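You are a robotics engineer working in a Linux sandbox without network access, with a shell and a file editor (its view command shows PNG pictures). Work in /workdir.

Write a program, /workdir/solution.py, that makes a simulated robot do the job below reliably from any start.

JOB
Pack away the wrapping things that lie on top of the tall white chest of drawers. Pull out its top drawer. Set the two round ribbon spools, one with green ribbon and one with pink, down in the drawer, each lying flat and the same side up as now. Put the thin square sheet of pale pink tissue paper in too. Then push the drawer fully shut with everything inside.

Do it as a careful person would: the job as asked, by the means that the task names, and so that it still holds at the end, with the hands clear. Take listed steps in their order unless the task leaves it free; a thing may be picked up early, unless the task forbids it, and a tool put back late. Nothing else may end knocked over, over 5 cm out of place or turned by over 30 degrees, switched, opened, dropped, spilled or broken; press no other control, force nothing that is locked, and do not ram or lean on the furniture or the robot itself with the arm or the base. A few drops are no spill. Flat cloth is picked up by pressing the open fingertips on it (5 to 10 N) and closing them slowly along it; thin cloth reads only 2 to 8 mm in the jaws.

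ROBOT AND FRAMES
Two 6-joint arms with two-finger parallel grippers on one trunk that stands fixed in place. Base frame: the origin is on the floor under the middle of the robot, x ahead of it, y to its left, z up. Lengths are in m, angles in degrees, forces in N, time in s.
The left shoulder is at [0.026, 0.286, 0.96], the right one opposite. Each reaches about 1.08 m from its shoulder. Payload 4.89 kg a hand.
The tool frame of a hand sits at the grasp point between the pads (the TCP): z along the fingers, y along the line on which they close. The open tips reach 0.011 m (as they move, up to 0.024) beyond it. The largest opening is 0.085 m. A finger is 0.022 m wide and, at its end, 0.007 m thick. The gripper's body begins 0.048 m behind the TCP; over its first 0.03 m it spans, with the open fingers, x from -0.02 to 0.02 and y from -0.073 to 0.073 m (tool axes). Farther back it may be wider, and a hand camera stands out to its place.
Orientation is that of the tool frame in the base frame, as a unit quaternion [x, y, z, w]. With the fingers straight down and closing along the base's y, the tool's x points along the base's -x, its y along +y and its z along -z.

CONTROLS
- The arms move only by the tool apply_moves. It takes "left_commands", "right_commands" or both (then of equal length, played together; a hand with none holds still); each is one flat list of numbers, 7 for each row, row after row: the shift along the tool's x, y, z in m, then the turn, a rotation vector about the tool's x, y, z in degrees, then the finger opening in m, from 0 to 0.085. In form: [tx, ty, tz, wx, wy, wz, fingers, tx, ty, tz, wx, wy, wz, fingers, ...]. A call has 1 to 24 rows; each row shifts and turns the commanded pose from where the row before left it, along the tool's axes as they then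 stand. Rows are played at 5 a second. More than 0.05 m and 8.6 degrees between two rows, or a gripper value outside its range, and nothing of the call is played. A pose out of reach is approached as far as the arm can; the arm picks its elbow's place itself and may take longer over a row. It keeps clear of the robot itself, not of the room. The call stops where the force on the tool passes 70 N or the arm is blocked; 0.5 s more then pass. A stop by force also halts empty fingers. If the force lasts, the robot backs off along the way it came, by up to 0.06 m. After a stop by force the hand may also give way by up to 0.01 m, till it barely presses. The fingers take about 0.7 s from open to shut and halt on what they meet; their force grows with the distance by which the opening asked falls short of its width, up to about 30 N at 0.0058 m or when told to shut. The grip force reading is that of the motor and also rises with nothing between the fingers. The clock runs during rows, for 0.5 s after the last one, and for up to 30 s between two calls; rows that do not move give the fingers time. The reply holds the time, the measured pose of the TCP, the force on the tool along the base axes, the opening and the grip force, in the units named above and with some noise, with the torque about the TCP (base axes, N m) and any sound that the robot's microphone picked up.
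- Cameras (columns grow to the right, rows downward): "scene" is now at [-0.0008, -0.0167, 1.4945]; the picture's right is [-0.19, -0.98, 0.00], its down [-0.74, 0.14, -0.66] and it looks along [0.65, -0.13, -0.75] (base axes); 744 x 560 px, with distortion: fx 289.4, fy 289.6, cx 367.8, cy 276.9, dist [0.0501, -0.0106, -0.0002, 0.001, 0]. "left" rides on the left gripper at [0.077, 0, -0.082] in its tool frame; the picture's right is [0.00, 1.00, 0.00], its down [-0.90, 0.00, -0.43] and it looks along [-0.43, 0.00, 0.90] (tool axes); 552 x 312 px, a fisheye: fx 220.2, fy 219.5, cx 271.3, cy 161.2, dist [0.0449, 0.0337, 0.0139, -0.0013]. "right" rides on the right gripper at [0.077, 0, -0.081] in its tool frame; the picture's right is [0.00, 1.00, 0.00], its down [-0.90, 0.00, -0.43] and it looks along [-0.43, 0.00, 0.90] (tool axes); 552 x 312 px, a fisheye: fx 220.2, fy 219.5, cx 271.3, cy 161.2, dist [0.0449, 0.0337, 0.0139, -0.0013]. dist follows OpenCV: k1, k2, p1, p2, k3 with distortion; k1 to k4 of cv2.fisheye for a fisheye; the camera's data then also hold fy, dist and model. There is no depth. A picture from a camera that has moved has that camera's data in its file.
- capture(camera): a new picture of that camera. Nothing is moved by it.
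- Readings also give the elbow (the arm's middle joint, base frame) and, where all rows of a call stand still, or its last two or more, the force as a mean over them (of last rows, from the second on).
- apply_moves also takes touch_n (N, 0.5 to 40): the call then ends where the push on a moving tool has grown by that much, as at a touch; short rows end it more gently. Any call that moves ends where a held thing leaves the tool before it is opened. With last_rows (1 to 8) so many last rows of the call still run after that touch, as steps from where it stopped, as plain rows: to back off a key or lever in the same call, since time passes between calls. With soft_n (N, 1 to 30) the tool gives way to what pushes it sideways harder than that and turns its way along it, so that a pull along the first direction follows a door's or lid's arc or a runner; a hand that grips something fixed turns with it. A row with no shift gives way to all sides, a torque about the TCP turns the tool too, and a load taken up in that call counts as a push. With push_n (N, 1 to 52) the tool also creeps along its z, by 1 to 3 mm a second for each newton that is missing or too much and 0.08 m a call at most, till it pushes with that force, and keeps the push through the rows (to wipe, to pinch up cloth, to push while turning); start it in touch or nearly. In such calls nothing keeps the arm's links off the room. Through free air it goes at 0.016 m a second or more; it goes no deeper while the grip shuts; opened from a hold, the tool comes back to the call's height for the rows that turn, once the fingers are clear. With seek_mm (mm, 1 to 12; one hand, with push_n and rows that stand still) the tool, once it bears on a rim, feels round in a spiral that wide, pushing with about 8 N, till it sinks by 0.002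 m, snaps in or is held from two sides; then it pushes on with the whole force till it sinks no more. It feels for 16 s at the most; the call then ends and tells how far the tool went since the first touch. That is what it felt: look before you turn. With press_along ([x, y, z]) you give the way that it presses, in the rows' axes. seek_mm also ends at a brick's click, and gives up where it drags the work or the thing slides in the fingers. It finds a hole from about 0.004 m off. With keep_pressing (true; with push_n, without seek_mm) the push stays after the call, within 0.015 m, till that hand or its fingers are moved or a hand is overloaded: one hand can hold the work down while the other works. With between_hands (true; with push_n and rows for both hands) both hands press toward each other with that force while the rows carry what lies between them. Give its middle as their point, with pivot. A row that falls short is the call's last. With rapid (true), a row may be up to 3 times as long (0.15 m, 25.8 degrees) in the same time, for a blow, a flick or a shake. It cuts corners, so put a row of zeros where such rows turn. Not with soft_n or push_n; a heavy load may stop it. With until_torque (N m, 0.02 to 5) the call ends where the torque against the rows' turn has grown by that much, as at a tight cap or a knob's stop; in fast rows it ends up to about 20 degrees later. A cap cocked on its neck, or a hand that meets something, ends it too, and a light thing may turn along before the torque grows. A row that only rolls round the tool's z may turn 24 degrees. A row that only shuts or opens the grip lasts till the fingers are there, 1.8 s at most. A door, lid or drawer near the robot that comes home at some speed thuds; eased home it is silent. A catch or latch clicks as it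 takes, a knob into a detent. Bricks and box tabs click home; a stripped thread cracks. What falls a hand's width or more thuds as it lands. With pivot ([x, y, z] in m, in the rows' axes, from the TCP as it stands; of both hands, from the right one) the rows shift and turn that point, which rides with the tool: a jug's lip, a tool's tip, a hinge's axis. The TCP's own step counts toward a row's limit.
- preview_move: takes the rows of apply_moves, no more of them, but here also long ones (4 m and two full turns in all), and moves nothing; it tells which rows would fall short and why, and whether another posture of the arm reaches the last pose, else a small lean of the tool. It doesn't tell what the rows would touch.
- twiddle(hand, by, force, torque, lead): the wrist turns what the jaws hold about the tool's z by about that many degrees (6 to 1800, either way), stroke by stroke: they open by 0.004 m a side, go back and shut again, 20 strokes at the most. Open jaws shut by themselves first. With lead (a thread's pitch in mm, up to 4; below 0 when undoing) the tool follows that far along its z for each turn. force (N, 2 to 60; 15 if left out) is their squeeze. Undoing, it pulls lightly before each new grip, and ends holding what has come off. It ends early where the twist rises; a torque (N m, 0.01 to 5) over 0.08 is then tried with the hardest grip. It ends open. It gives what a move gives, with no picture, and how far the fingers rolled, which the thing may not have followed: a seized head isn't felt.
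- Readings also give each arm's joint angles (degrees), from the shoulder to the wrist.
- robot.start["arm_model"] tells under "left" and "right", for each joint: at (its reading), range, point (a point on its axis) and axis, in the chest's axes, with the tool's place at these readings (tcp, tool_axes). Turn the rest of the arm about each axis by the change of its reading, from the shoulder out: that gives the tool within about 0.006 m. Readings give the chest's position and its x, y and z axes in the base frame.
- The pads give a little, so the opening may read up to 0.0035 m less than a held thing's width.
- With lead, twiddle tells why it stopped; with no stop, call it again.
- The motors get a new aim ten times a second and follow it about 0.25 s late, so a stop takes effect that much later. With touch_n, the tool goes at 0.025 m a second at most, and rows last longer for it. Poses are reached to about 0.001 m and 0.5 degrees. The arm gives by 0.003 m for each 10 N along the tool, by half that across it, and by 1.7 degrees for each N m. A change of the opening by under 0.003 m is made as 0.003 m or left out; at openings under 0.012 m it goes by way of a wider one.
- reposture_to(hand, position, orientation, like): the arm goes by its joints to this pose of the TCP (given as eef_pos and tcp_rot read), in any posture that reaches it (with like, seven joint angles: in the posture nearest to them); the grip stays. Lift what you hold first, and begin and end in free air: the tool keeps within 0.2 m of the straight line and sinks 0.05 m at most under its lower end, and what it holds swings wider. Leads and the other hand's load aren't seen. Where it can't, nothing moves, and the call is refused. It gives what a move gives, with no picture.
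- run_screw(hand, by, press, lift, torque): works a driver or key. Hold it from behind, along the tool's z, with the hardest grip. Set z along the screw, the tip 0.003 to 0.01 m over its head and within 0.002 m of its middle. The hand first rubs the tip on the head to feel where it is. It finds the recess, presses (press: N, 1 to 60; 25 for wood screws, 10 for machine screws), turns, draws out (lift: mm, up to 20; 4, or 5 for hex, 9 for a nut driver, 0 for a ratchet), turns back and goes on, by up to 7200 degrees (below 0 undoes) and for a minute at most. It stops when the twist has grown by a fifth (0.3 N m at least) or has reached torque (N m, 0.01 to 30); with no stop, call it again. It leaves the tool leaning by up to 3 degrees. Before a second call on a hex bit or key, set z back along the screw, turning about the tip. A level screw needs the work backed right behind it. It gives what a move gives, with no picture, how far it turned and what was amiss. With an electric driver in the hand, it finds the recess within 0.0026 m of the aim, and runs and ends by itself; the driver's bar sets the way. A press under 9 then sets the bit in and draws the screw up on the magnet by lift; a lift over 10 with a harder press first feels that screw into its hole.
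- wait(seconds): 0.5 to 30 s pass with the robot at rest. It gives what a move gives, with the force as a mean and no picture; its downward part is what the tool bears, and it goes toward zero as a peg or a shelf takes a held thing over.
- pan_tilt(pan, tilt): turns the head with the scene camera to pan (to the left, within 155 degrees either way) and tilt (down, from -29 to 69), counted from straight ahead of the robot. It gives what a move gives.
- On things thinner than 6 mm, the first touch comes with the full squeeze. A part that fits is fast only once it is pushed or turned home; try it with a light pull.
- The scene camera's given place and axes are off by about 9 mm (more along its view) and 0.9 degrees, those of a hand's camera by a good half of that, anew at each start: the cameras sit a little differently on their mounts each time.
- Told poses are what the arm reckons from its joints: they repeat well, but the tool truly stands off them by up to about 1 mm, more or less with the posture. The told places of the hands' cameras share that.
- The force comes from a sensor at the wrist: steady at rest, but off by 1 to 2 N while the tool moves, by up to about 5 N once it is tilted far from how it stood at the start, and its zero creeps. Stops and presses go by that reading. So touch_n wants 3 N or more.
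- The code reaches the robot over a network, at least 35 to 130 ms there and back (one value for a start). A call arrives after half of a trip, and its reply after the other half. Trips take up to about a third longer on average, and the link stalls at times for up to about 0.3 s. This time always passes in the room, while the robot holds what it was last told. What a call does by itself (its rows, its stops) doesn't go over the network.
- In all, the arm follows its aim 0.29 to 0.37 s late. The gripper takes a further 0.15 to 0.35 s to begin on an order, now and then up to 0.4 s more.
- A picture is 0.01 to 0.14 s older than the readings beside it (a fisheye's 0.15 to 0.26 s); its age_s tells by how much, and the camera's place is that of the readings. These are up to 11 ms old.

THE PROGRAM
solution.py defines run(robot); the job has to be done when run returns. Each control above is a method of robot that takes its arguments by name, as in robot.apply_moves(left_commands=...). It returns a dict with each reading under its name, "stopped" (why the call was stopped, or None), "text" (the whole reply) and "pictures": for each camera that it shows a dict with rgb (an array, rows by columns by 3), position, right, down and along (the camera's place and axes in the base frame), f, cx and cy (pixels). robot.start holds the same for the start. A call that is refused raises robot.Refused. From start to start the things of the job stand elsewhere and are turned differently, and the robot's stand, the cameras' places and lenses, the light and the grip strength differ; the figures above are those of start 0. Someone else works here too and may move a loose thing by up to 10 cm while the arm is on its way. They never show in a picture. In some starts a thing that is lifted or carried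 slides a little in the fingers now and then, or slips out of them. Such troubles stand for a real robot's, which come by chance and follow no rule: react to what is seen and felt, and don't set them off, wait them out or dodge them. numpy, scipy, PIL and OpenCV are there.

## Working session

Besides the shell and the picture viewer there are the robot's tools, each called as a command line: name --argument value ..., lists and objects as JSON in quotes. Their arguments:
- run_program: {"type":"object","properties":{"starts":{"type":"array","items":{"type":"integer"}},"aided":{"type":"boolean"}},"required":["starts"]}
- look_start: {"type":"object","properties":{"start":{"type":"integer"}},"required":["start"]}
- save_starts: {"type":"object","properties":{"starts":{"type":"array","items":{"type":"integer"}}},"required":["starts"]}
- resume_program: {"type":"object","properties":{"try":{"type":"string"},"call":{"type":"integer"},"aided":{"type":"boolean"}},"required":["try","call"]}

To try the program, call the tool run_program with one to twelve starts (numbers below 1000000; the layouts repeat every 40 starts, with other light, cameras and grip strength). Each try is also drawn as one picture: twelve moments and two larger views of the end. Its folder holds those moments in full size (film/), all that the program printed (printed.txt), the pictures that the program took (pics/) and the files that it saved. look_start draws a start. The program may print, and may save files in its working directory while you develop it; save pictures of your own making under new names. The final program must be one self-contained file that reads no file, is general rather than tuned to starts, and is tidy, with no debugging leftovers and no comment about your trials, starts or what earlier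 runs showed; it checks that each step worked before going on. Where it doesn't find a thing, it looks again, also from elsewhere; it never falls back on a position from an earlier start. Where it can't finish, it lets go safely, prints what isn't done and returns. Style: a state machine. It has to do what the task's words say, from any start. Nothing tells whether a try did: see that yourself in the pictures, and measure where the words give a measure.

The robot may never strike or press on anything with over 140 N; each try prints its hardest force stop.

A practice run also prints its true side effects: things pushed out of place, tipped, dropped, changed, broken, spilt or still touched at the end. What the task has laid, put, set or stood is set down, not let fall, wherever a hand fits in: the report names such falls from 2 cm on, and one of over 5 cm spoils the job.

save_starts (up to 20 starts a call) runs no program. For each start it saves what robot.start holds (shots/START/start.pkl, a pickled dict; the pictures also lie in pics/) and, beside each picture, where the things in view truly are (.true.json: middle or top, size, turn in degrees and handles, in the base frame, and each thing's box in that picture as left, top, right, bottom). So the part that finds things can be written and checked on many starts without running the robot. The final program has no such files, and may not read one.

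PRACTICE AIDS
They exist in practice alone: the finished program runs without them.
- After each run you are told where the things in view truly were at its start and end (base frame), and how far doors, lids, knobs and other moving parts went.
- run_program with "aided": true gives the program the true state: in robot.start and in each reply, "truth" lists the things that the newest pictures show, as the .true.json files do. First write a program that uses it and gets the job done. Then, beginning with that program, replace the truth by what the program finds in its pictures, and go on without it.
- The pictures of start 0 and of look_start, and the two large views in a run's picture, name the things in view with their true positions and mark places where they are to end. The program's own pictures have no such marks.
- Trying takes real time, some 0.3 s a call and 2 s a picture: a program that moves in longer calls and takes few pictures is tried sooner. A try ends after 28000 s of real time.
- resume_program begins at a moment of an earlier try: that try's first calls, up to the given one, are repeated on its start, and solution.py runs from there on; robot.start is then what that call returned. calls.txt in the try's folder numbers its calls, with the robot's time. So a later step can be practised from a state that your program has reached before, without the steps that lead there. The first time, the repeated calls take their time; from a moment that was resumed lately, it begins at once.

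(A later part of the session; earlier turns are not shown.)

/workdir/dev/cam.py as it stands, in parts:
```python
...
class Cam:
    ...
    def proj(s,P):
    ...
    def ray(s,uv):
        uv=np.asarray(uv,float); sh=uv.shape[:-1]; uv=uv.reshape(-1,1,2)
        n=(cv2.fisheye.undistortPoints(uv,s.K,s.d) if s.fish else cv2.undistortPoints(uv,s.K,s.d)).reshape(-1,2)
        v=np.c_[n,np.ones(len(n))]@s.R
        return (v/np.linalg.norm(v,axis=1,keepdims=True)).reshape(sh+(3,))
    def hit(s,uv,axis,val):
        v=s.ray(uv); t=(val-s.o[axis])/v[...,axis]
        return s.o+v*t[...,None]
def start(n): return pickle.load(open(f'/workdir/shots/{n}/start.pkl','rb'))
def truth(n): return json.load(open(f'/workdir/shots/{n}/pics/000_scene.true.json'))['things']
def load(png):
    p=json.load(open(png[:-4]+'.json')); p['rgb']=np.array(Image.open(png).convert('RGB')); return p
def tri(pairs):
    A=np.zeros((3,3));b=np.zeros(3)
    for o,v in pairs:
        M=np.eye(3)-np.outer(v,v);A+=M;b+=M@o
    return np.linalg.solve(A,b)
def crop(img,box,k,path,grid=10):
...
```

View /workdir/view/a.png

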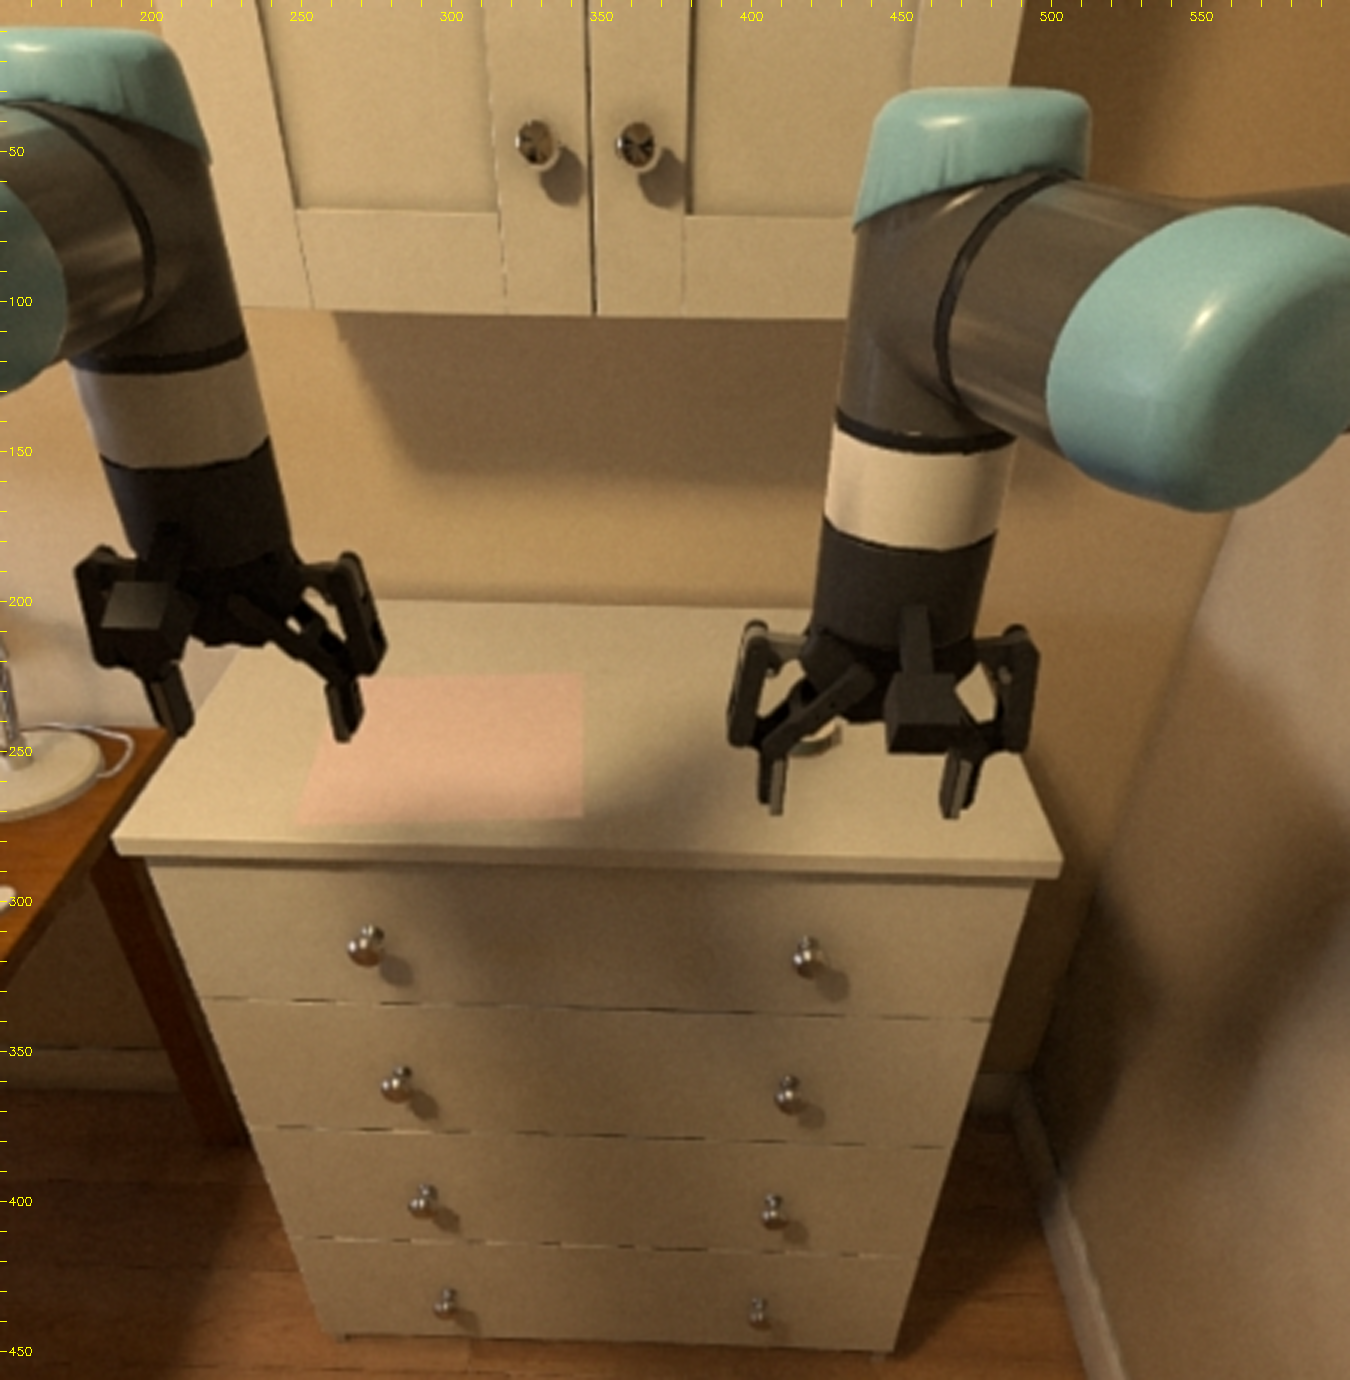

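View /workdir/view/b.png

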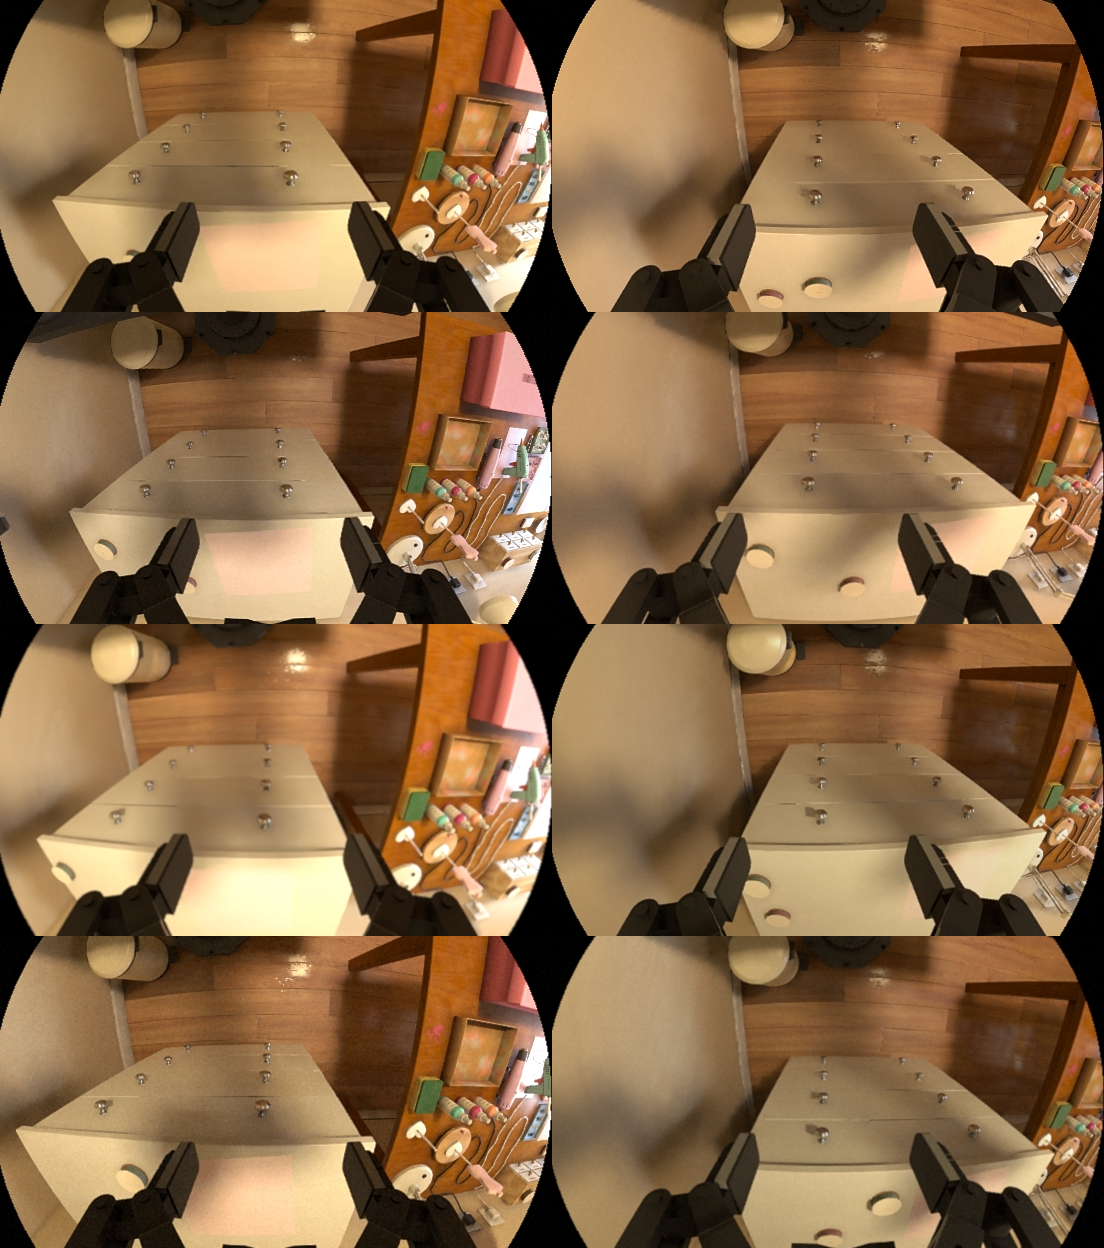

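```bash
cd /workdir/dev; python3 -c "
from cam import *
np.set_printoptions(precision=3,suppress=True)
c=Cam(start(1)['pictures']['scene'])
f=lambda X,Y:(150+X/3-.5,Y/3-.5)
print('top FL',c.hit(f(112,837),2,.95),'FR',c.hit(f(1062,859),2,.95),'back',c.hit(f(400,600),2,.95),c.hit(f(800,610),2,.95))
print('knobs',c.hit(f(365,948),2,.831),c.hit(f(807,962),2,.831))
for p in [(365,948),(807,962),(396,1087),(789,1099),(421,1205),(773,1217),(444,1305),(757,1315)]: print(c.hit(f(*p),0,.683))
print('floor corner',c.hit(f(1010,1115),2,0),c.hit(f(1110,1378),2,0))
for p in [(200,997),(990,1020),(250,1127),(950,1147),(150,865),(1030,882),(120,855)]: print('gap',c.hit(f(*p),0,.70))
for x in (.7,.75,.8,.85,.9,.95,1.0): print(x,c.hit(f(595,317),0,x),c.hit(f(537,145),0,x))
c3=Cam(start(3)['pictures']['scene']);c5=Cam(start(5)['pictures']['scene'])
crop(start(5)['pictures']['scene']['rgb'],(150,0,600,460),3,'../view/a.png')
"
```

```text
top FL [0.689 0.486 0.95 ] FR [ 0.689 -0.309  0.95 ] back [1.14  0.344 0.95 ] [ 1.132 -0.126  0.95 ]
knobs [0.683 0.291 0.831] [ 0.679 -0.11   0.831]
[0.683 0.291 0.831]
[ 0.683 -0.11   0.827]
[0.683 0.293 0.631]
[ 0.683 -0.11   0.63 ]
[0.683 0.297 0.417]
[ 0.683 -0.108  0.415]
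[0.683 0.298 0.192]
[ 0.683 -0.102  0.193]
floor corner [ 1.147 -0.566  0.   ] [ 0.717 -0.6    0.   ]
gap [0.7   0.472 0.742]
gap [ 0.7   -0.294  0.738]
gap [0.7   0.473 0.534]
gap [ 0.7   -0.291  0.535]
gap [0.7  0.47 0.91]
gap [ 0.7   -0.293  0.914]
gap [0.7   0.493 0.921]
0.7 [0.7   0.064 1.355] [0.7   0.093 1.439]
0.75 [0.75  0.068 1.344] [0.75  0.099 1.434]
0.8 [0.8   0.073 1.332] [0.8   0.106 1.429]
0.85 [0.85  0.077 1.321] [0.85  0.112 1.424]
0.9 [0.9   0.081 1.31 ] [0.9   0.119 1.419]
0.95 [0.95  0.086 1.299] [0.95  0.125 1.414]
1.0 [1.    0.09  1.287] [1.    0.131 1.409]
```

```bash
cd /workdir/dev; python3 -c "
from cam import *
np.set_printoptions(precision=3,suppress=True)
# rectify onto candidate planes x=const (chest-relative) and check agreement among starts
rows=[]
for s in (0,1,4,5,6,9,12,13):
    c=Cam(start(s)['pictures']['scene']); t=truth(s)[0]; k=np.mean(t['handles'],0)
    ys=np.arange(.45,-.45,-.002); zs=np.arange(1.55,1.2,-.002)
    Y,Z=np.meshgrid(ys+k[1],zs); P=np.stack([np.full_like(Y,k[0]+.17),Y,Z],-1)
    uv=c.proj(P).astype(np.float32); im=cv2.remap(c.rgb,uv[...,0],uv[...,1],cv2.INTER_CUBIC).copy()
    for z in (1.3,1.35): cv2.line(im,(0,int((1.55-z)/.002)),(449,int((1.55-z)/.002)),(255,0,0),1)
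    cv2.putText(im,'%d %.3f'%(s,k[0]),(5,20),0,.6,(0,255,0),1)
    rows.append(im)
Image.fromarray(np.vstack([np.hstack(rows[i:i+2]) for i in (0,2,4,6)])).save('../view/a.png')
"
```

```text
(no output)
```

View /workdir/view/a.png

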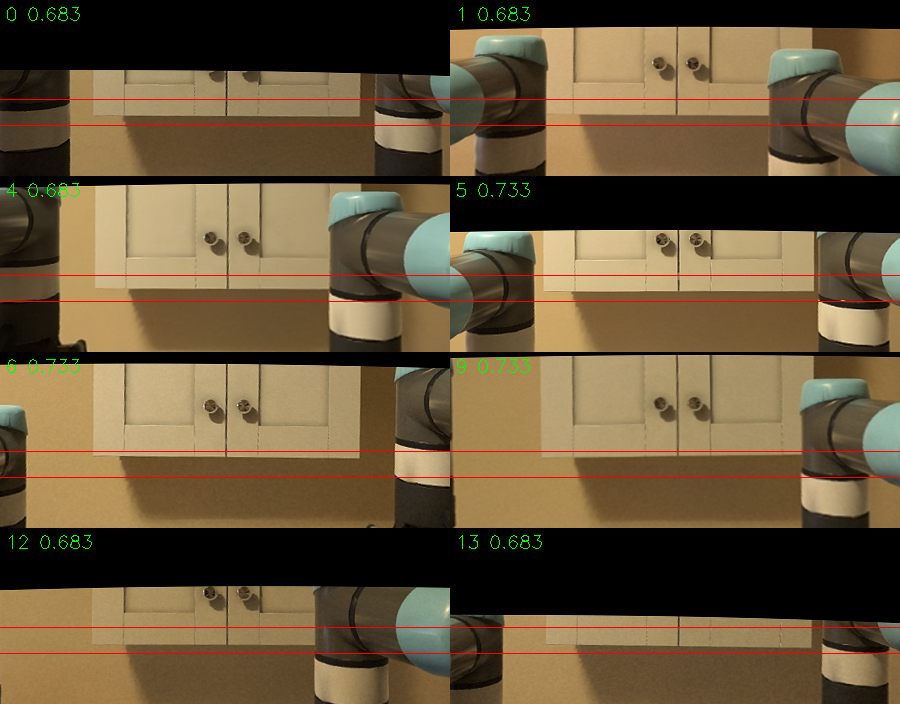

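```bash
cd /workdir; cat > dev/base.py <<'EOF'
import numpy as np, cv2, pickle, time
from scipy.spatial.transform import Rotation as Rot
np.set_printoptions(precision=4,suppress=True,linewidth=160)
def tool(tilt=0.,az=0.,flip=False):
    R=Rot.from_euler('z',az,degrees=True)*Rot.from_euler('y',180-tilt,degrees=True)
    return R*Rot.from_euler('z',180,degrees=True) if flip else R
class Rig:
    def __init__(s,robot):
        s.r=robot; s.last=robot.start; s.grip={h:min(.085,robot.start[h+'_grip_width']) for h in('left','right')}
    def pose(s,h): return np.array(s.last[h+'_eef_pos']),Rot.from_quat(s.last[h+'_tcp_rot'])
    def rows(s,h,way,step=.04,turn=7.,grip=None):
        p,R=s.pose(h); out=[]
        g=s.grip[h] if grip is None else grip
        for q,Q in way:
            q=p if q is None else np.array(q,float); Q=R if Q is None else Q
            w=(R.inv()*Q).as_rotvec(degrees=True)
            n=max(1,int(np.ceil(max(np.linalg.norm(q-p)/step,np.linalg.norm(w)/turn))))
            d=(q-p)/n
            for i in range(n):
                out.append([*R.inv().apply(d),*(w/n),g]); R=R*Rot.from_rotvec(w/n,degrees=True)
            p=q
        return out
    def play(s,h,rows,show=True,**kw):
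        for i in range(0,len(rows),24):
            s.last=s.r.apply_moves(**{h+'_commands':[float(v) for r in rows[i:i+24] for v in r]},**kw)
            s.grip[h]=rows[i:i+24][-1][6]
            if s.last['stopped']: break
        if show: s.show(h)
        return s.last
    def show(s,h):
        l=s.last
        print(h,'t',l['time_s'],'p',l[h+'_eef_pos'],'F',l[h+'_force'],'w',l[h+'_grip_width'],l[h+'_gripper_force'],'q',l[h+'_joint angles'],'stop',l['stopped'],list(l.get('pictures',{})))
    def go(s,h,p,R=None,step=.04,turn=7.,grip=None,**kw):
        return s.play(h,s.rows(h,[(p,R)],step,turn,grip),**kw)
    def fingers(s,h,g,n=2,**kw):
        return s.play(h,[[0,0,0,0,0,0,g]]*n,**kw)
    def preview(s,h,way):
        rows=s.rows(h,way,step=.2,turn=30)
        return s.r.preview_move(**{h+'_commands':[float(v) for r in rows for v in r]})
def thing(reply,key):
    t=reply['truth']
    if isinstance(t,dict): t=t.get('things',t)
    return [x for x in t if key in x['name']][0]
EOF
cat > dev/e1.py <<'EOF'
def run(robot):
    g=Rig(robot)
    print(robot.start['truth'])
    K=np.array(thing(robot.start,'drawer')['handles'])
    r=g.go('left',K[0]+[-.15,0,.2],tool(40))
    print(r['text'])
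    robot.capture(camera='left')
    r=g.go('left',K[0]+tool(40).apply([0,0,-.08]),tool(40))
    c=robot.capture(camera='left'); print(c.keys(), c['text'])
    g.go('left',K[0]+tool(40).apply([0,0,-.04]),tool(40)); robot.capture(camera='left')
    for t in (30,40,50):
      for d in (.2,.25,.3,.34):
        print('L',t,d,g.preview('left',[(K[0],tool(t)),(K[0]-[d,0,0],None)])['text'])
    g.go('left',K[0]+[-.15,0,.2],tool(40))
    g.go('left',[.5,.15,1.2],tool(60)); robot.capture(camera='left')
    g.go('left',[.6,.0,1.1],tool(70)); robot.capture(camera='left')
    g.go('left',[.45,.35,1.2],tool(0))
    g.go('right',[.4,-.4,1.2],tool(0))
    robot.pan_tilt(pan=0,tilt=30); robot.capture(camera='scene')
    robot.pan_tilt(pan=0,tilt=65); robot.capture(camera='scene')
EOF
cat dev/base.py dev/e1.py > solution.py
```

```text
(no output)
```

run_program --starts '[3]' --aided true

```text
start 3: the program ran to its end; ended at 21 s after 29 calls; force stops 0; side effects: none; picture: runs/002_start3/film.png
truly, at the start (base frame, m): top craft chest drawer middle [0.803, 0.03, 0.81], slid to 0.0 (shut 0.0, open 0.343); spool of green ribbon middle [0.765, -0.281, 0.96], turned -90.0 degrees; spool of pink ribbon middle [0.88, -0.057, 0.96], turned 26.0 degrees; pink tissue paper middle [0.8, 0.17, 0.95], its own corners [[0.665, 0.283, 0.95], [0.686, 0.034, 0.95], [0.935, 0.056, 0.95], [0.914, 0.305, 0.95]], 100% lying open
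truly, at the end (base frame, m): top craft chest drawer middle [0.803, 0.03, 0.81], slid to 0.0 (shut 0.0, open 0.343); spool of green ribbon middle [0.765, -0.281, 0.96], turned -90.0 degrees; spool of pink ribbon middle [0.88, -0.057, 0.96], turned 26.0 degrees; pink tissue paper middle [0.8, 0.17, 0.95], its own corners [[0.665, 0.283, 0.95], [0.686, 0.034, 0.95], [0.935, 0.056, 0.95], [0.914, 0.305, 0.95]], 100% lying open
truly, parts that move: top craft chest drawer slides from 0 (shut) to 343 (open) mm: 0 at the start, 0 to 0 on the way, 0 at the end; second craft chest drawer slides from 0 (shut) to 343 (open) mm: 0 at the start, 0 to 0 on the way, 0 at the end
0.6076, 0.231, 0.862] F [-0.4, -0.2, 0.8] w 0.0853 0.0 q [7.9, 25.5, 0.0, 131.3, 196.6, 95.1, 6.0] stop None []
L 30 0.2 every row is in reach
L 30 0.25 every row is in reach
L 30 0.3 left hand would fall short: row 3 (row 3: the arm would meet the robot's body; short by 0.045 m and 0.0 degrees; no clear posture reaches the last pose from here; it does with the tool turned by [0.0, 15.0, 0.0] degrees about the base axes)
L 30 0.34 left hand would fall short: row 3 (row 3: the arm would meet the robot's body; short by 0.085 m and 0.0 degrees; another posture of the arm reaches the last pose)
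L 40 0.2 every row is in reach
L 40 0.25 left hand would fall short: row 3 (row 3: the arm would meet the robot's body; short by 0.012 m and 0.0 degrees; no clear posture reaches the last pose from here; it does with the tool turned by [0.0, 15.0, 0.0] degrees about the base axes)
L 40 0.3 left hand would fall short: row 3 (row 3: the arm would meet the robot's body; short by 0.063 m and 0.0 degrees; another posture of the arm reaches the last pose)
L 40 0.34 left hand would fall short: row 3 (row 3: the arm would meet the robot's body; short by 0.102 m and 0.0 degrees; another posture of the arm reaches the last pose)
L 50 0.2 every row is in reach
L 50 0.25 left hand would fall short: row 3 (row 3: the arm would meet the robot's body; short by 0.021 m and 0.0 degrees; no clear posture reaches the last pose from here; it does with the tool turned by [7.0, 11.0, 8.0] degrees about the base axes)
L 50 0.3 left hand would fall short: row 3 (row 3: the arm would meet the robot's body; short by 0.072 m and 0.0 degrees; another posture of the arm reaches the last pose)
L 50 0.34 left hand would fall short: row 3 (row 3: the arm would meet the robot's body; short by 0.112 m and 0.0 degrees; another posture of the arm reaches the last pose)
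left t 8.0 p [0.4821, 0.2309, 1.0303] F [-0.2, -0.3, 0.5] w 0.0853 0.0 q [11.2, -14.1, 0.0, 138.3, 163.8, 97.3, 8.6] stop None []
left t 9.7 p [0.5002, 0.1504, 1.2014] F [-0.5, 0.0, 1.0] w 0.0853 0.0 q [27.3, -12.7, 0.0, 122.9, 167.1, 113.5, 14.7] stop None []
left t 12.5 p [0.6006, 0.0005, 1.1] F [-0.2, 0.2, 0.9] w 0.0853 0.1 q [38.3, 23.2, 0.0, 107.8, 196.0, 125.3, 15.3] stop None []
left t 15.5 p [0.449, 0.35, 1.2003] F [0.1, 1.5, 0.2] w 0.0853 0.1 q [-9.6, -15.7, 0.0, 95.0, 79.7, 90.1, -9.5] stop None []
right t 17.6 p [0.3994, -0.3996, 1.2002] F [-0.4, -0.1, 0.9] w 0.0853 0.0 q [-20.0, -23.5, 0.0, 99.9, 76.4, 89.7, -20.0] stop None []
```

```bash
cd /workdir; ls -R runs/002_start3 | head -60; head -c 3500 runs/002_start3/printed.txt; cat runs/002_start3/calls.txt | cut -c1-200 | head -20
```

```text
runs/002_start3:
calls.txt
film
film.png
pics
printed.txt
solution.py

runs/002_start3/film:
00_0s.png
01_5s.png
02_5s.png
03_13s.png
04_13s.png
05_18s.png
06_18s.png
07_19s.png
08_19s.png
09_21s.png
10_21s.png
11_21s.png

runs/002_start3/pics:
000_left.json
000_left.png
000_right.json
000_right.png
000_scene.json
000_scene.png
002_left.json
002_left.png
004_left.json
004_left.png
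006_left.json
006_left.png
022_left.json
022_left.png
025_left.json
025_left.png
030_scene.json
030_scene.png
032_scene.json
032_scene.png
[{'name': 'top craft chest drawer', 'centre': [0.803, 0.03, 0.81], 'handles': [[0.633, 0.231, 0.831], [0.633, -0.171, 0.831]], 'moves': 'slides', 'axis': [-1.0, 0.0, 0.0], 'now': 0.0, 'shut_open': [0.0, 0.343]}, {'name': 'spool of green ribbon', 'centre': [0.765, -0.281, 0.96], 'size': [0.064, 0.064, 0.02], 'yaw': -90.0, 'tilt': 0, 'foot_top_z': [0.95, 0.97]}, {'name': 'spool of pink ribbon', 'centre': [0.88, -0.057, 0.96], 'size': [0.064, 0.064, 0.02], 'yaw': 26.0, 'tilt': 0, 'foot_top_z': [0.95, 0.97]}, {'name': 'pink tissue paper', 'centre': [0.8, 0.17, 0.95], 'corners': [[0.935, 0.056, 0.95], [0.914, 0.305, 0.95], [0.665, 0.283, 0.95], [0.686, 0.034, 0.95]], 'top_z': 0.95, 'own_corners': [[0.665, 0.283, 0.95], [0.686, 0.034, 0.95], [0.935, 0.056, 0.95], [0.914, 0.305, 0.95]], 'lies_open': 1.0}]
left t 1.9 p [0.483, 0.2312, 1.0316] F [-0.3, 0.3, 0.7] w 0.0853 0.1 q [10.9, -14.2, 0.0, 138.0, 163.3, 96.8, 8.4] stop None []
time_s: 1.9
left_eef_pos: [0.483, 0.2312, 1.0316]
left_tcp_rot: [0.0, 0.94, -0.001, 0.341]
left_force: [-0.3, 0.3, 0.7]
left_torque: [0.02, 0.07, 0.03]
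left_grip_width: 0.0853
left_gripper_force: 0.1
left_joint angles: [10.9, -14.2, 0.0, 138.0, 163.3, 96.8, 8.4]
left_elbow: [-0.0441, 0.433, 1.3721]
right_eef_pos: [0.455, -0.1324, 1.231]
right_tcp_rot: [0.0, 1.0, 0.0, 0.0]
right_force: [-0.3, -0.1, -0.2]
right_torque: [0.02, -0.05, -0.01]
right_grip_width: 0.0853
right_gripper_force: 0.1
right_joint angles: [20.1, -1.6, 0.0, 78.6, 77.0, 90.0, 20.1]
right_elbow: [0.0461, -0.4181, 1.385]
left joints allow a turn about the tool's z of: [180.0, -160.0]
chest position: [-0.0002, -0.0001, 0.9601]
chest axes: [[1.0, 0.0001, 0.0001], [-0.0001, 1.0, 0.0], [-0.0001, 0.0, 1.0]]
head pan, tilt: [7.8, 48.6]
left t 3.7 p [0.5819, 0.2312, 0.8915] F [0.0, 0.3, 0.8] w 0.0853 0.0 q [8.3, 18.6, 0.0, 134.5, 192.8, 95.4, 6.4] stop None []
dict_keys(['stopped', 'text', 'taken', 'truth', 'pictures']) taken
left t 4.9 p [0.6076, 0.231, 0.862] F [-0.4, -0.2, 0.8] w 0.0853 0.0 q [7.9, 25.5, 0.0, 131.3, 196.6, 95.1, 6.0] stop None []
L 30 0.2 every row is in reach
L 30 0.25 every row is in reach
L 30 0.3 left hand would fall short: row 3 (row 3: the arm would meet the robot's body; short by 0.045 m and 0.0 degrees; no clear posture reaches the last pose from here; it does with the tool turned by [0.0, 15.0, 0.0] degrees about the base axes)
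L 30 0.34 left hand would fall short: row 3 (row 3: the arm would meet the robot's body; short by 0.085 m and 0.0 degrees; another posture of the arm reaches the last pose)
L 40 0.2 every row is in reach
L 40 0.25 left hand would fall short: row 3 (row 3: the arm would meet the robot's body; short by 0.012 m and 0.0 degrees; no clear posture reaches the last pose from here; it does with the tool turned by [0.0, 15.0, 0.0] degrees about the base axes)
L 40 0.3 left hand would fall short: row 3 (row 3: the arm would meet the robot's body; short by 0.063 m and 0.0 degrees; another posture of the arm reaches the last pose)
L 40 0.34 left hand would fall short: row 3 (row 3: the arm would meet the robot's body; short by 0.102 m and 0.0 degrees; another posture of the arm reaches the last pose)
L 50 0.2 every row is in reach
L 50 0.25 left hand would fall short: row 3 (row 3: the arm would meet the robot's body; short by 0.021 m and 0.0 degrees; no clear posture reaches the last pose from here; it does with the tool turned by [7.0, 11.0, 8.0] degrees about the base axes)
L 50 0.3 left hand would fall short: row 3 1 1.9 s apply_moves
2 2.0 s capture
3 3.7 s apply_moves
4 3.9 s capture
5 4.9 s apply_moves
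6 5.0 s capture
7 5.1 s preview_move
8 5.2 s preview_move
9 5.3 s preview_move
10 5.4 s preview_move
11 5.5 s preview_move
12 5.5 s preview_move
13 5.6 s preview_move
14 5.7 s preview_move
15 5.8 s preview_move
16 5.9 s preview_move
17 6.0 s preview_move
18 6.1 s preview_move
19 8.0 s apply_moves
20 9.7 s apply_moves
```

View /workdir/runs/002_start3/film.png

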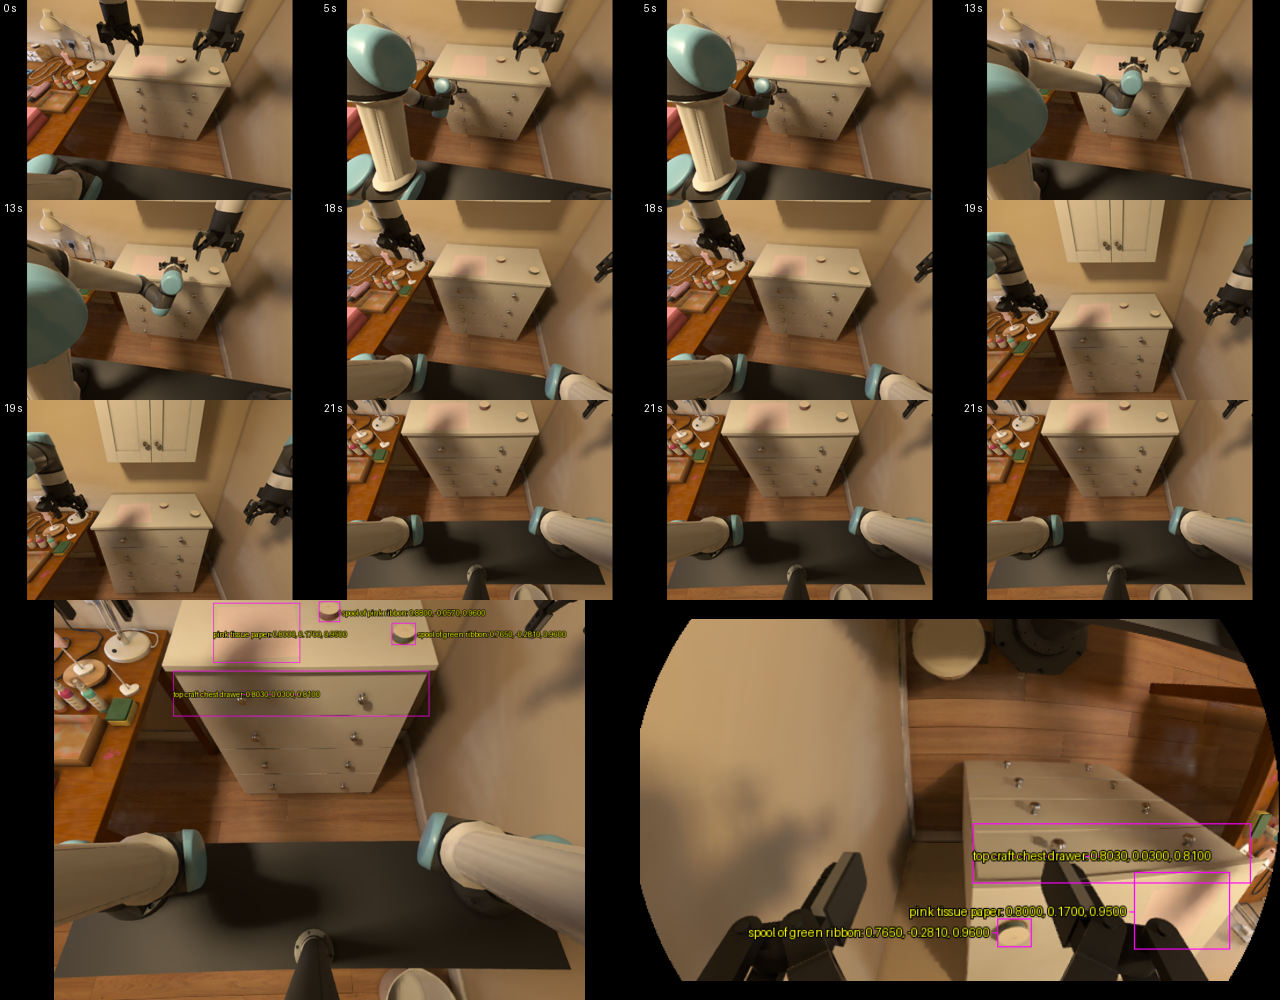

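```bash
cd /workdir/dev; cat > mont.py <<'EOF'
import sys,glob,numpy as np,cv2
from PIL import Image
def mont(files,out,cols=2,k=1.0):
    ims=[]
    for f in files:
        im=np.array(Image.open(f).convert('RGB')) if isinstance(f,str) else f
        if k!=1: im=cv2.resize(im,None,fx=k,fy=k,interpolation=cv2.INTER_CUBIC if k>1 else cv2.INTER_AREA)
        im=im.copy()
        if isinstance(f,str): cv2.putText(im,'/'.join(f.split('/')[-3::2])[-34:],(4,14),0,.45,(0,255,0),1)
        ims.append(im)
    H=max(i.shape[0] for i in ims);W=max(i.shape[1] for i in ims)
    rows=-(-len(ims)//cols); M=np.zeros((rows*H,cols*W,3),np.uint8)
    for n,i in enumerate(ims): M[n//cols*H:n//cols*H+i.shape[0],n%cols*W:n%cols*W+i.shape[1]]=i
    Image.fromarray(M).save(out)
if __name__=='__main__':
    mont(sys.argv[3:],'/workdir/view/a.png',int(sys.argv[1]),float(sys.argv[2]))
EOF
python3 mont.py 2 1.5 ../runs/002_start3/pics/0{02,04,06,22,25}_left.png
```

```text
(no output)
```

View /workdir/view/a.png

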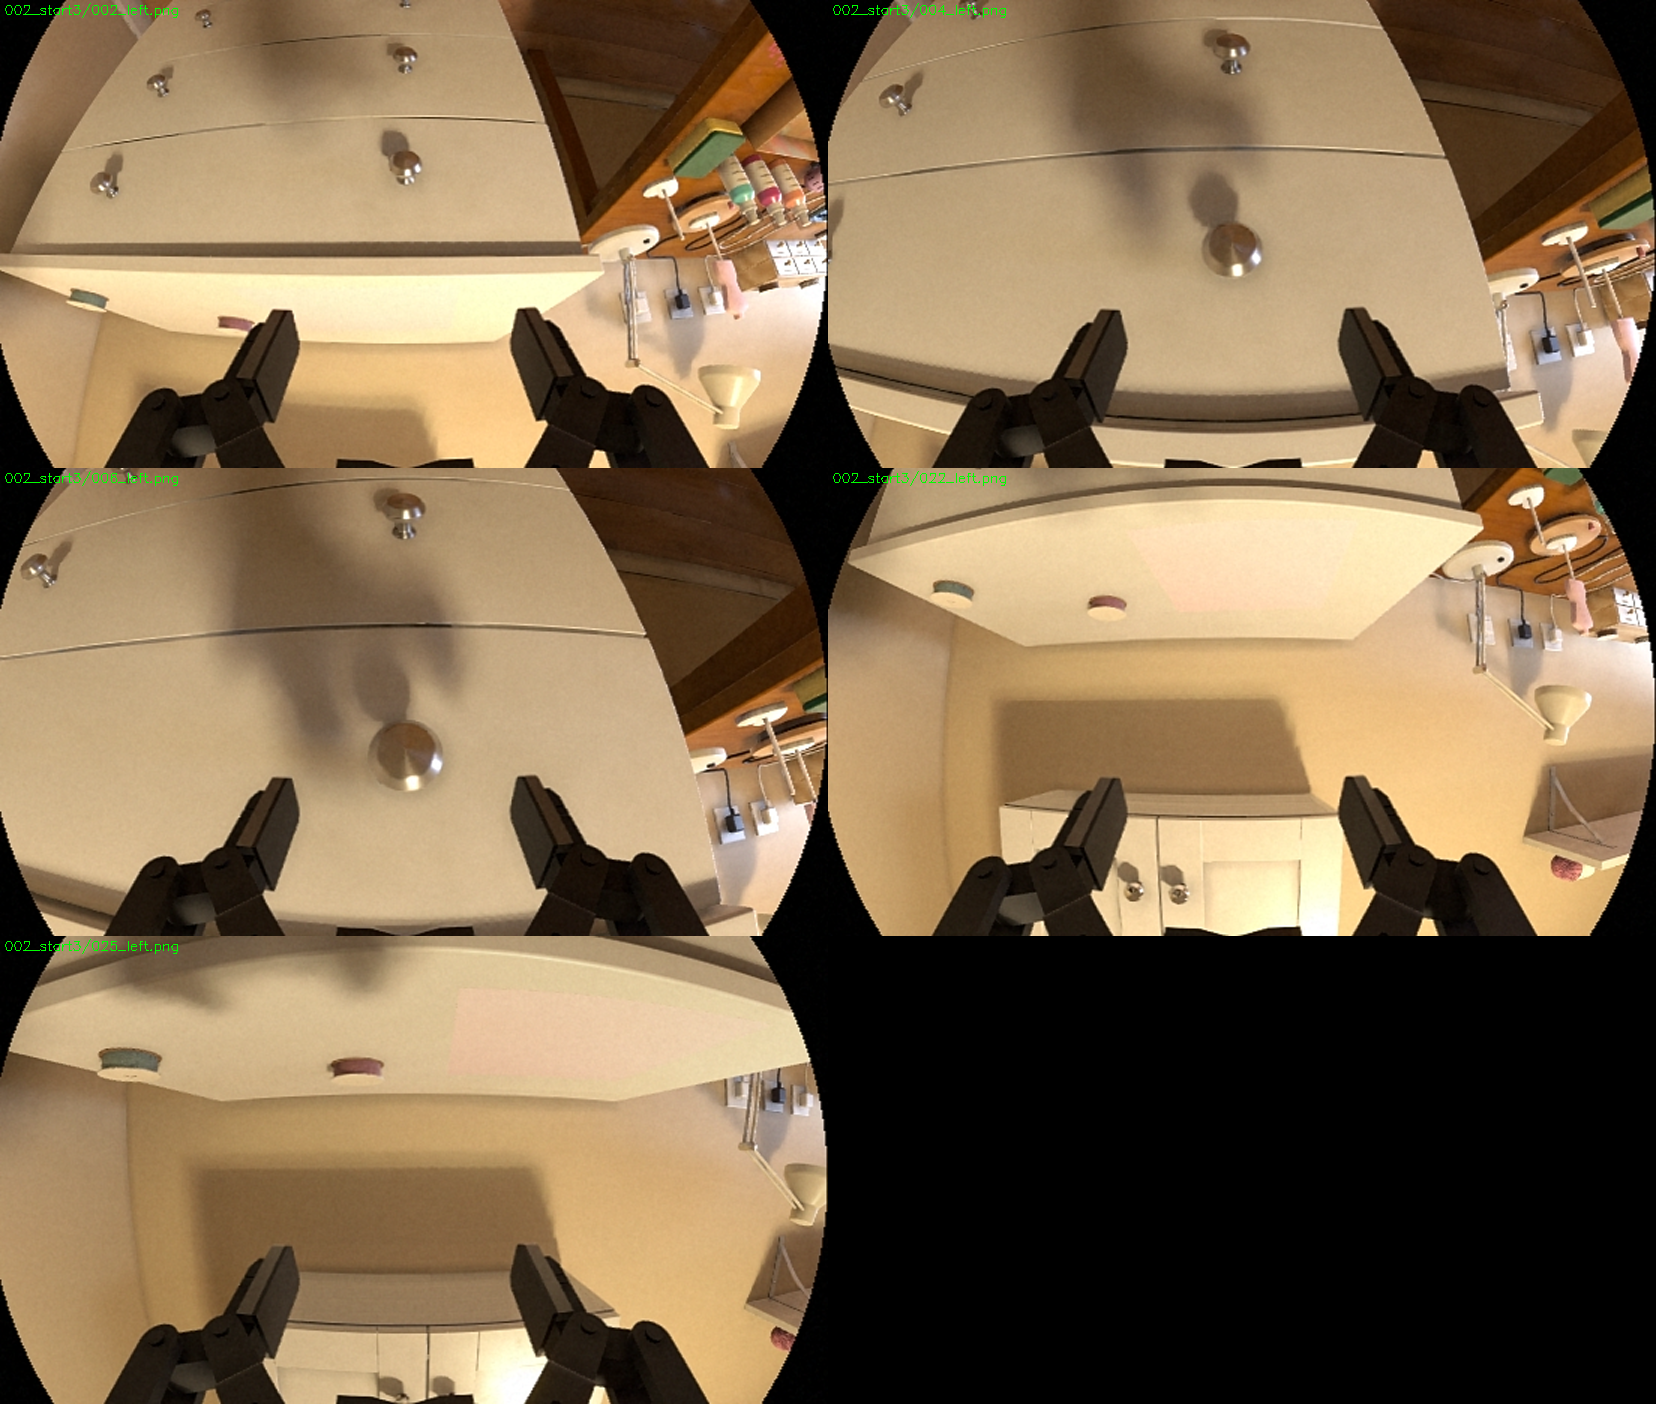

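View /workdir/runs/002_start3/pics/030_scene.png

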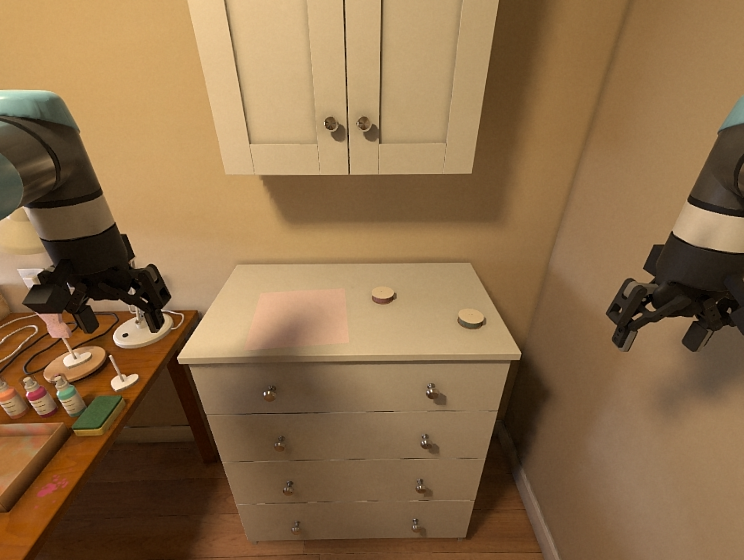

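```bash
cd /workdir/dev; python3 -c "
from cam import *
np.set_printoptions(precision=4,suppress=True)
P='../runs/002_start3/pics/'
s=Cam(load(P+'030_scene.png'));a=Cam(load(P+'022_left.png'));b=Cam(load(P+'025_left.png'))
print('cab',tri([(s.o,s.ray((349,174))),(a.o,a.ray(((1158-828)/1.5,(817-468)/1.5))),(b.o,b.ray((428/1.5,(1326-936)/1.5)))]))
print('cab corner',tri([(s.o,s.ray((472,173))),(a.o,a.ray(((1002-828)/1.5,(806-468)/1.5)))]))
print('cab knob',tri([(s.o,s.ray((331,124))),(a.o,a.ray(((1180-828)/1.5,(893-468)/1.5)))]))
c2=Cam(load(P+'002_left.png'));c4=Cam(load(P+'004_left.png'));c6=Cam(load(P+'006_left.png'))
f=lambda X,Y,ox=0,oy=0:((X-ox+.5)/1.5-.5,(Y-oy+.5)/1.5-.5)
k=tri([(c2.o,c2.ray(f(405,163))),(c4.o,c4.ray(f(1232,249,828))),(c6.o,c6.ray(f(406,755,0,468)))]);print('knob',k)
print('knob dia',np.linalg.norm(k-c6.o)*np.arccos(c6.ray(f(369,755,0,468))@c6.ray(f(443,755,0,468))))
print('base of knob 2',tri([(c2.o,c2.ray(f(405,68))),(c6.o,c6.ray(f(404,533,0,468)))]),'head',tri([(c2.o,c2.ray(f(405,54))),(c6.o,c6.ray(f(404,507,0,468)))]))
print('top corner',tri([(c2.o,c2.ray(f(603,272))),(c4.o,c4.ray(f(1541,426,828))),(a.o,a.ray(f(1482,527,828,468)))]))
print('back corners',a.hit(f(1030,645,828,468),2,.95),a.hit(f(1352,639,828,468),2,.95),a.hit(f(851,562,828,468),2,.95))
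for n,(c,p) in enumerate([(c4,f(1230,148,828)),(c6,f(405,625,0,468)),(c2,f(405,118))]): print('gap',c.o,c.ray(p),c.hit(p,0,.66))
crop(c6.rgb,(220,0,320,230),5,'../view/a.png')
s2=Cam(load(P+'032_scene.png'));print(s2.o,s2.hit([(370,337),(10,505),(730,500)],2,.7975))
"
```

```text
cab [0.9104 0.0339 1.3055]
cab corner [ 0.8981 -0.2602  1.309 ]
cab knob [0.8716 0.0738 1.4227]
knob [0.6409 0.2288 0.8318]
knob dia 0.03360688187517037
base of knob 2 [0.7448 0.2259 0.5226] head [0.6413 0.2273 0.6334]
top corner [0.654  0.4235 0.9494]
back corners [ 1.1223 -0.3748  0.95  ] [1.1075 0.4227 0.95  ] [ 0.6592 -0.3791  0.95  ]
gap [0.4709 0.2308 0.9047] [ 0.7571 -0.0149 -0.6531] [0.66   0.2271 0.7416]
gap [0.4966 0.2305 0.8751] [ 0.7744 -0.0061 -0.6327] [0.66   0.2292 0.7416]
gap [0.3721 0.2307 1.0446] [ 0.6936 -0.0093 -0.7203] [0.66   0.2268 0.7457]
[-0.0199 -0.0001  1.4725] [[ 0.165  -0.0047  0.7975]
 [-0.1001  0.5639  0.7975]
 [-0.094  -0.5706  0.7975]]
```

View /workdir/view/a.png

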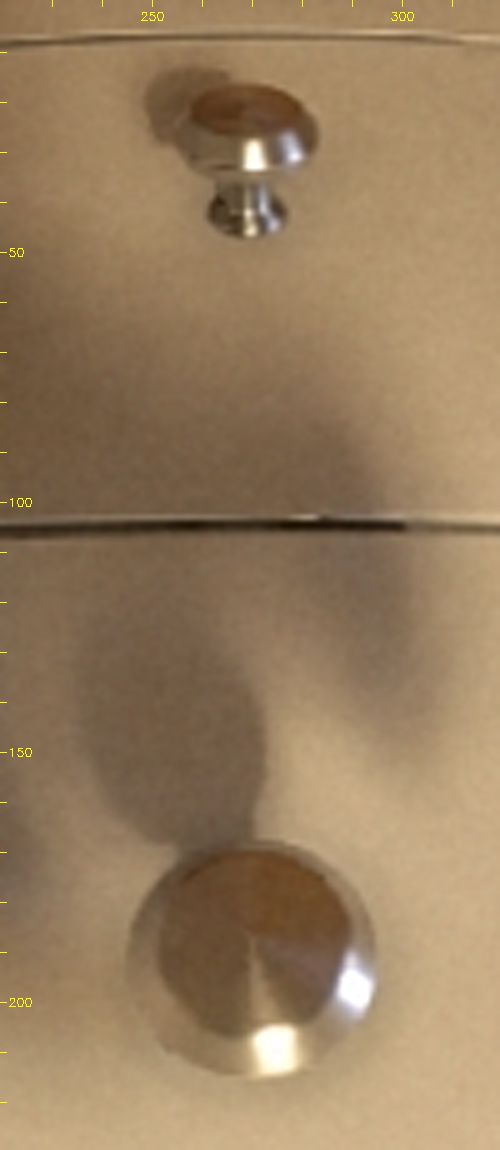

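```bash
cd /workdir; cat > dev/e2.py <<'EOF'
import re
def run(robot):
    g=Rig(robot)
    g.go('left',[.45,.4,1.2],tool(0))
    g.go('right',[.4,-.45,1.2],tool(0))
    for h,sg in (('left',1),('right',-1)):
      for y in ([.281,.181,-.121,-.221] if h=='left' else [-.121,-.221,.181,.281]):
        for t in (30,40):
          out=[]
          for rho in (-45,-20,0,20,45):
            R=Rot.from_euler('x',rho,degrees=True)*tool(t)
            K=np.array([.633,y,.831])
            tx=g.preview(h,[([.55,y,1.0],R),(K,R),(K-[.345,0,0],None)])['text']
            m=re.findall(r'short by ([\d.]+) m',tx)
            out.append('%d:%s'%(rho,'ok' if 'every' in tx else '%s%s'%(re.search(r'row[s]? [\d, ]+',tx).group(0),m)))
          print(h,y,t,out)
EOF
cat dev/base.py dev/e2.py > solution.py
```

```text
(no output)
```

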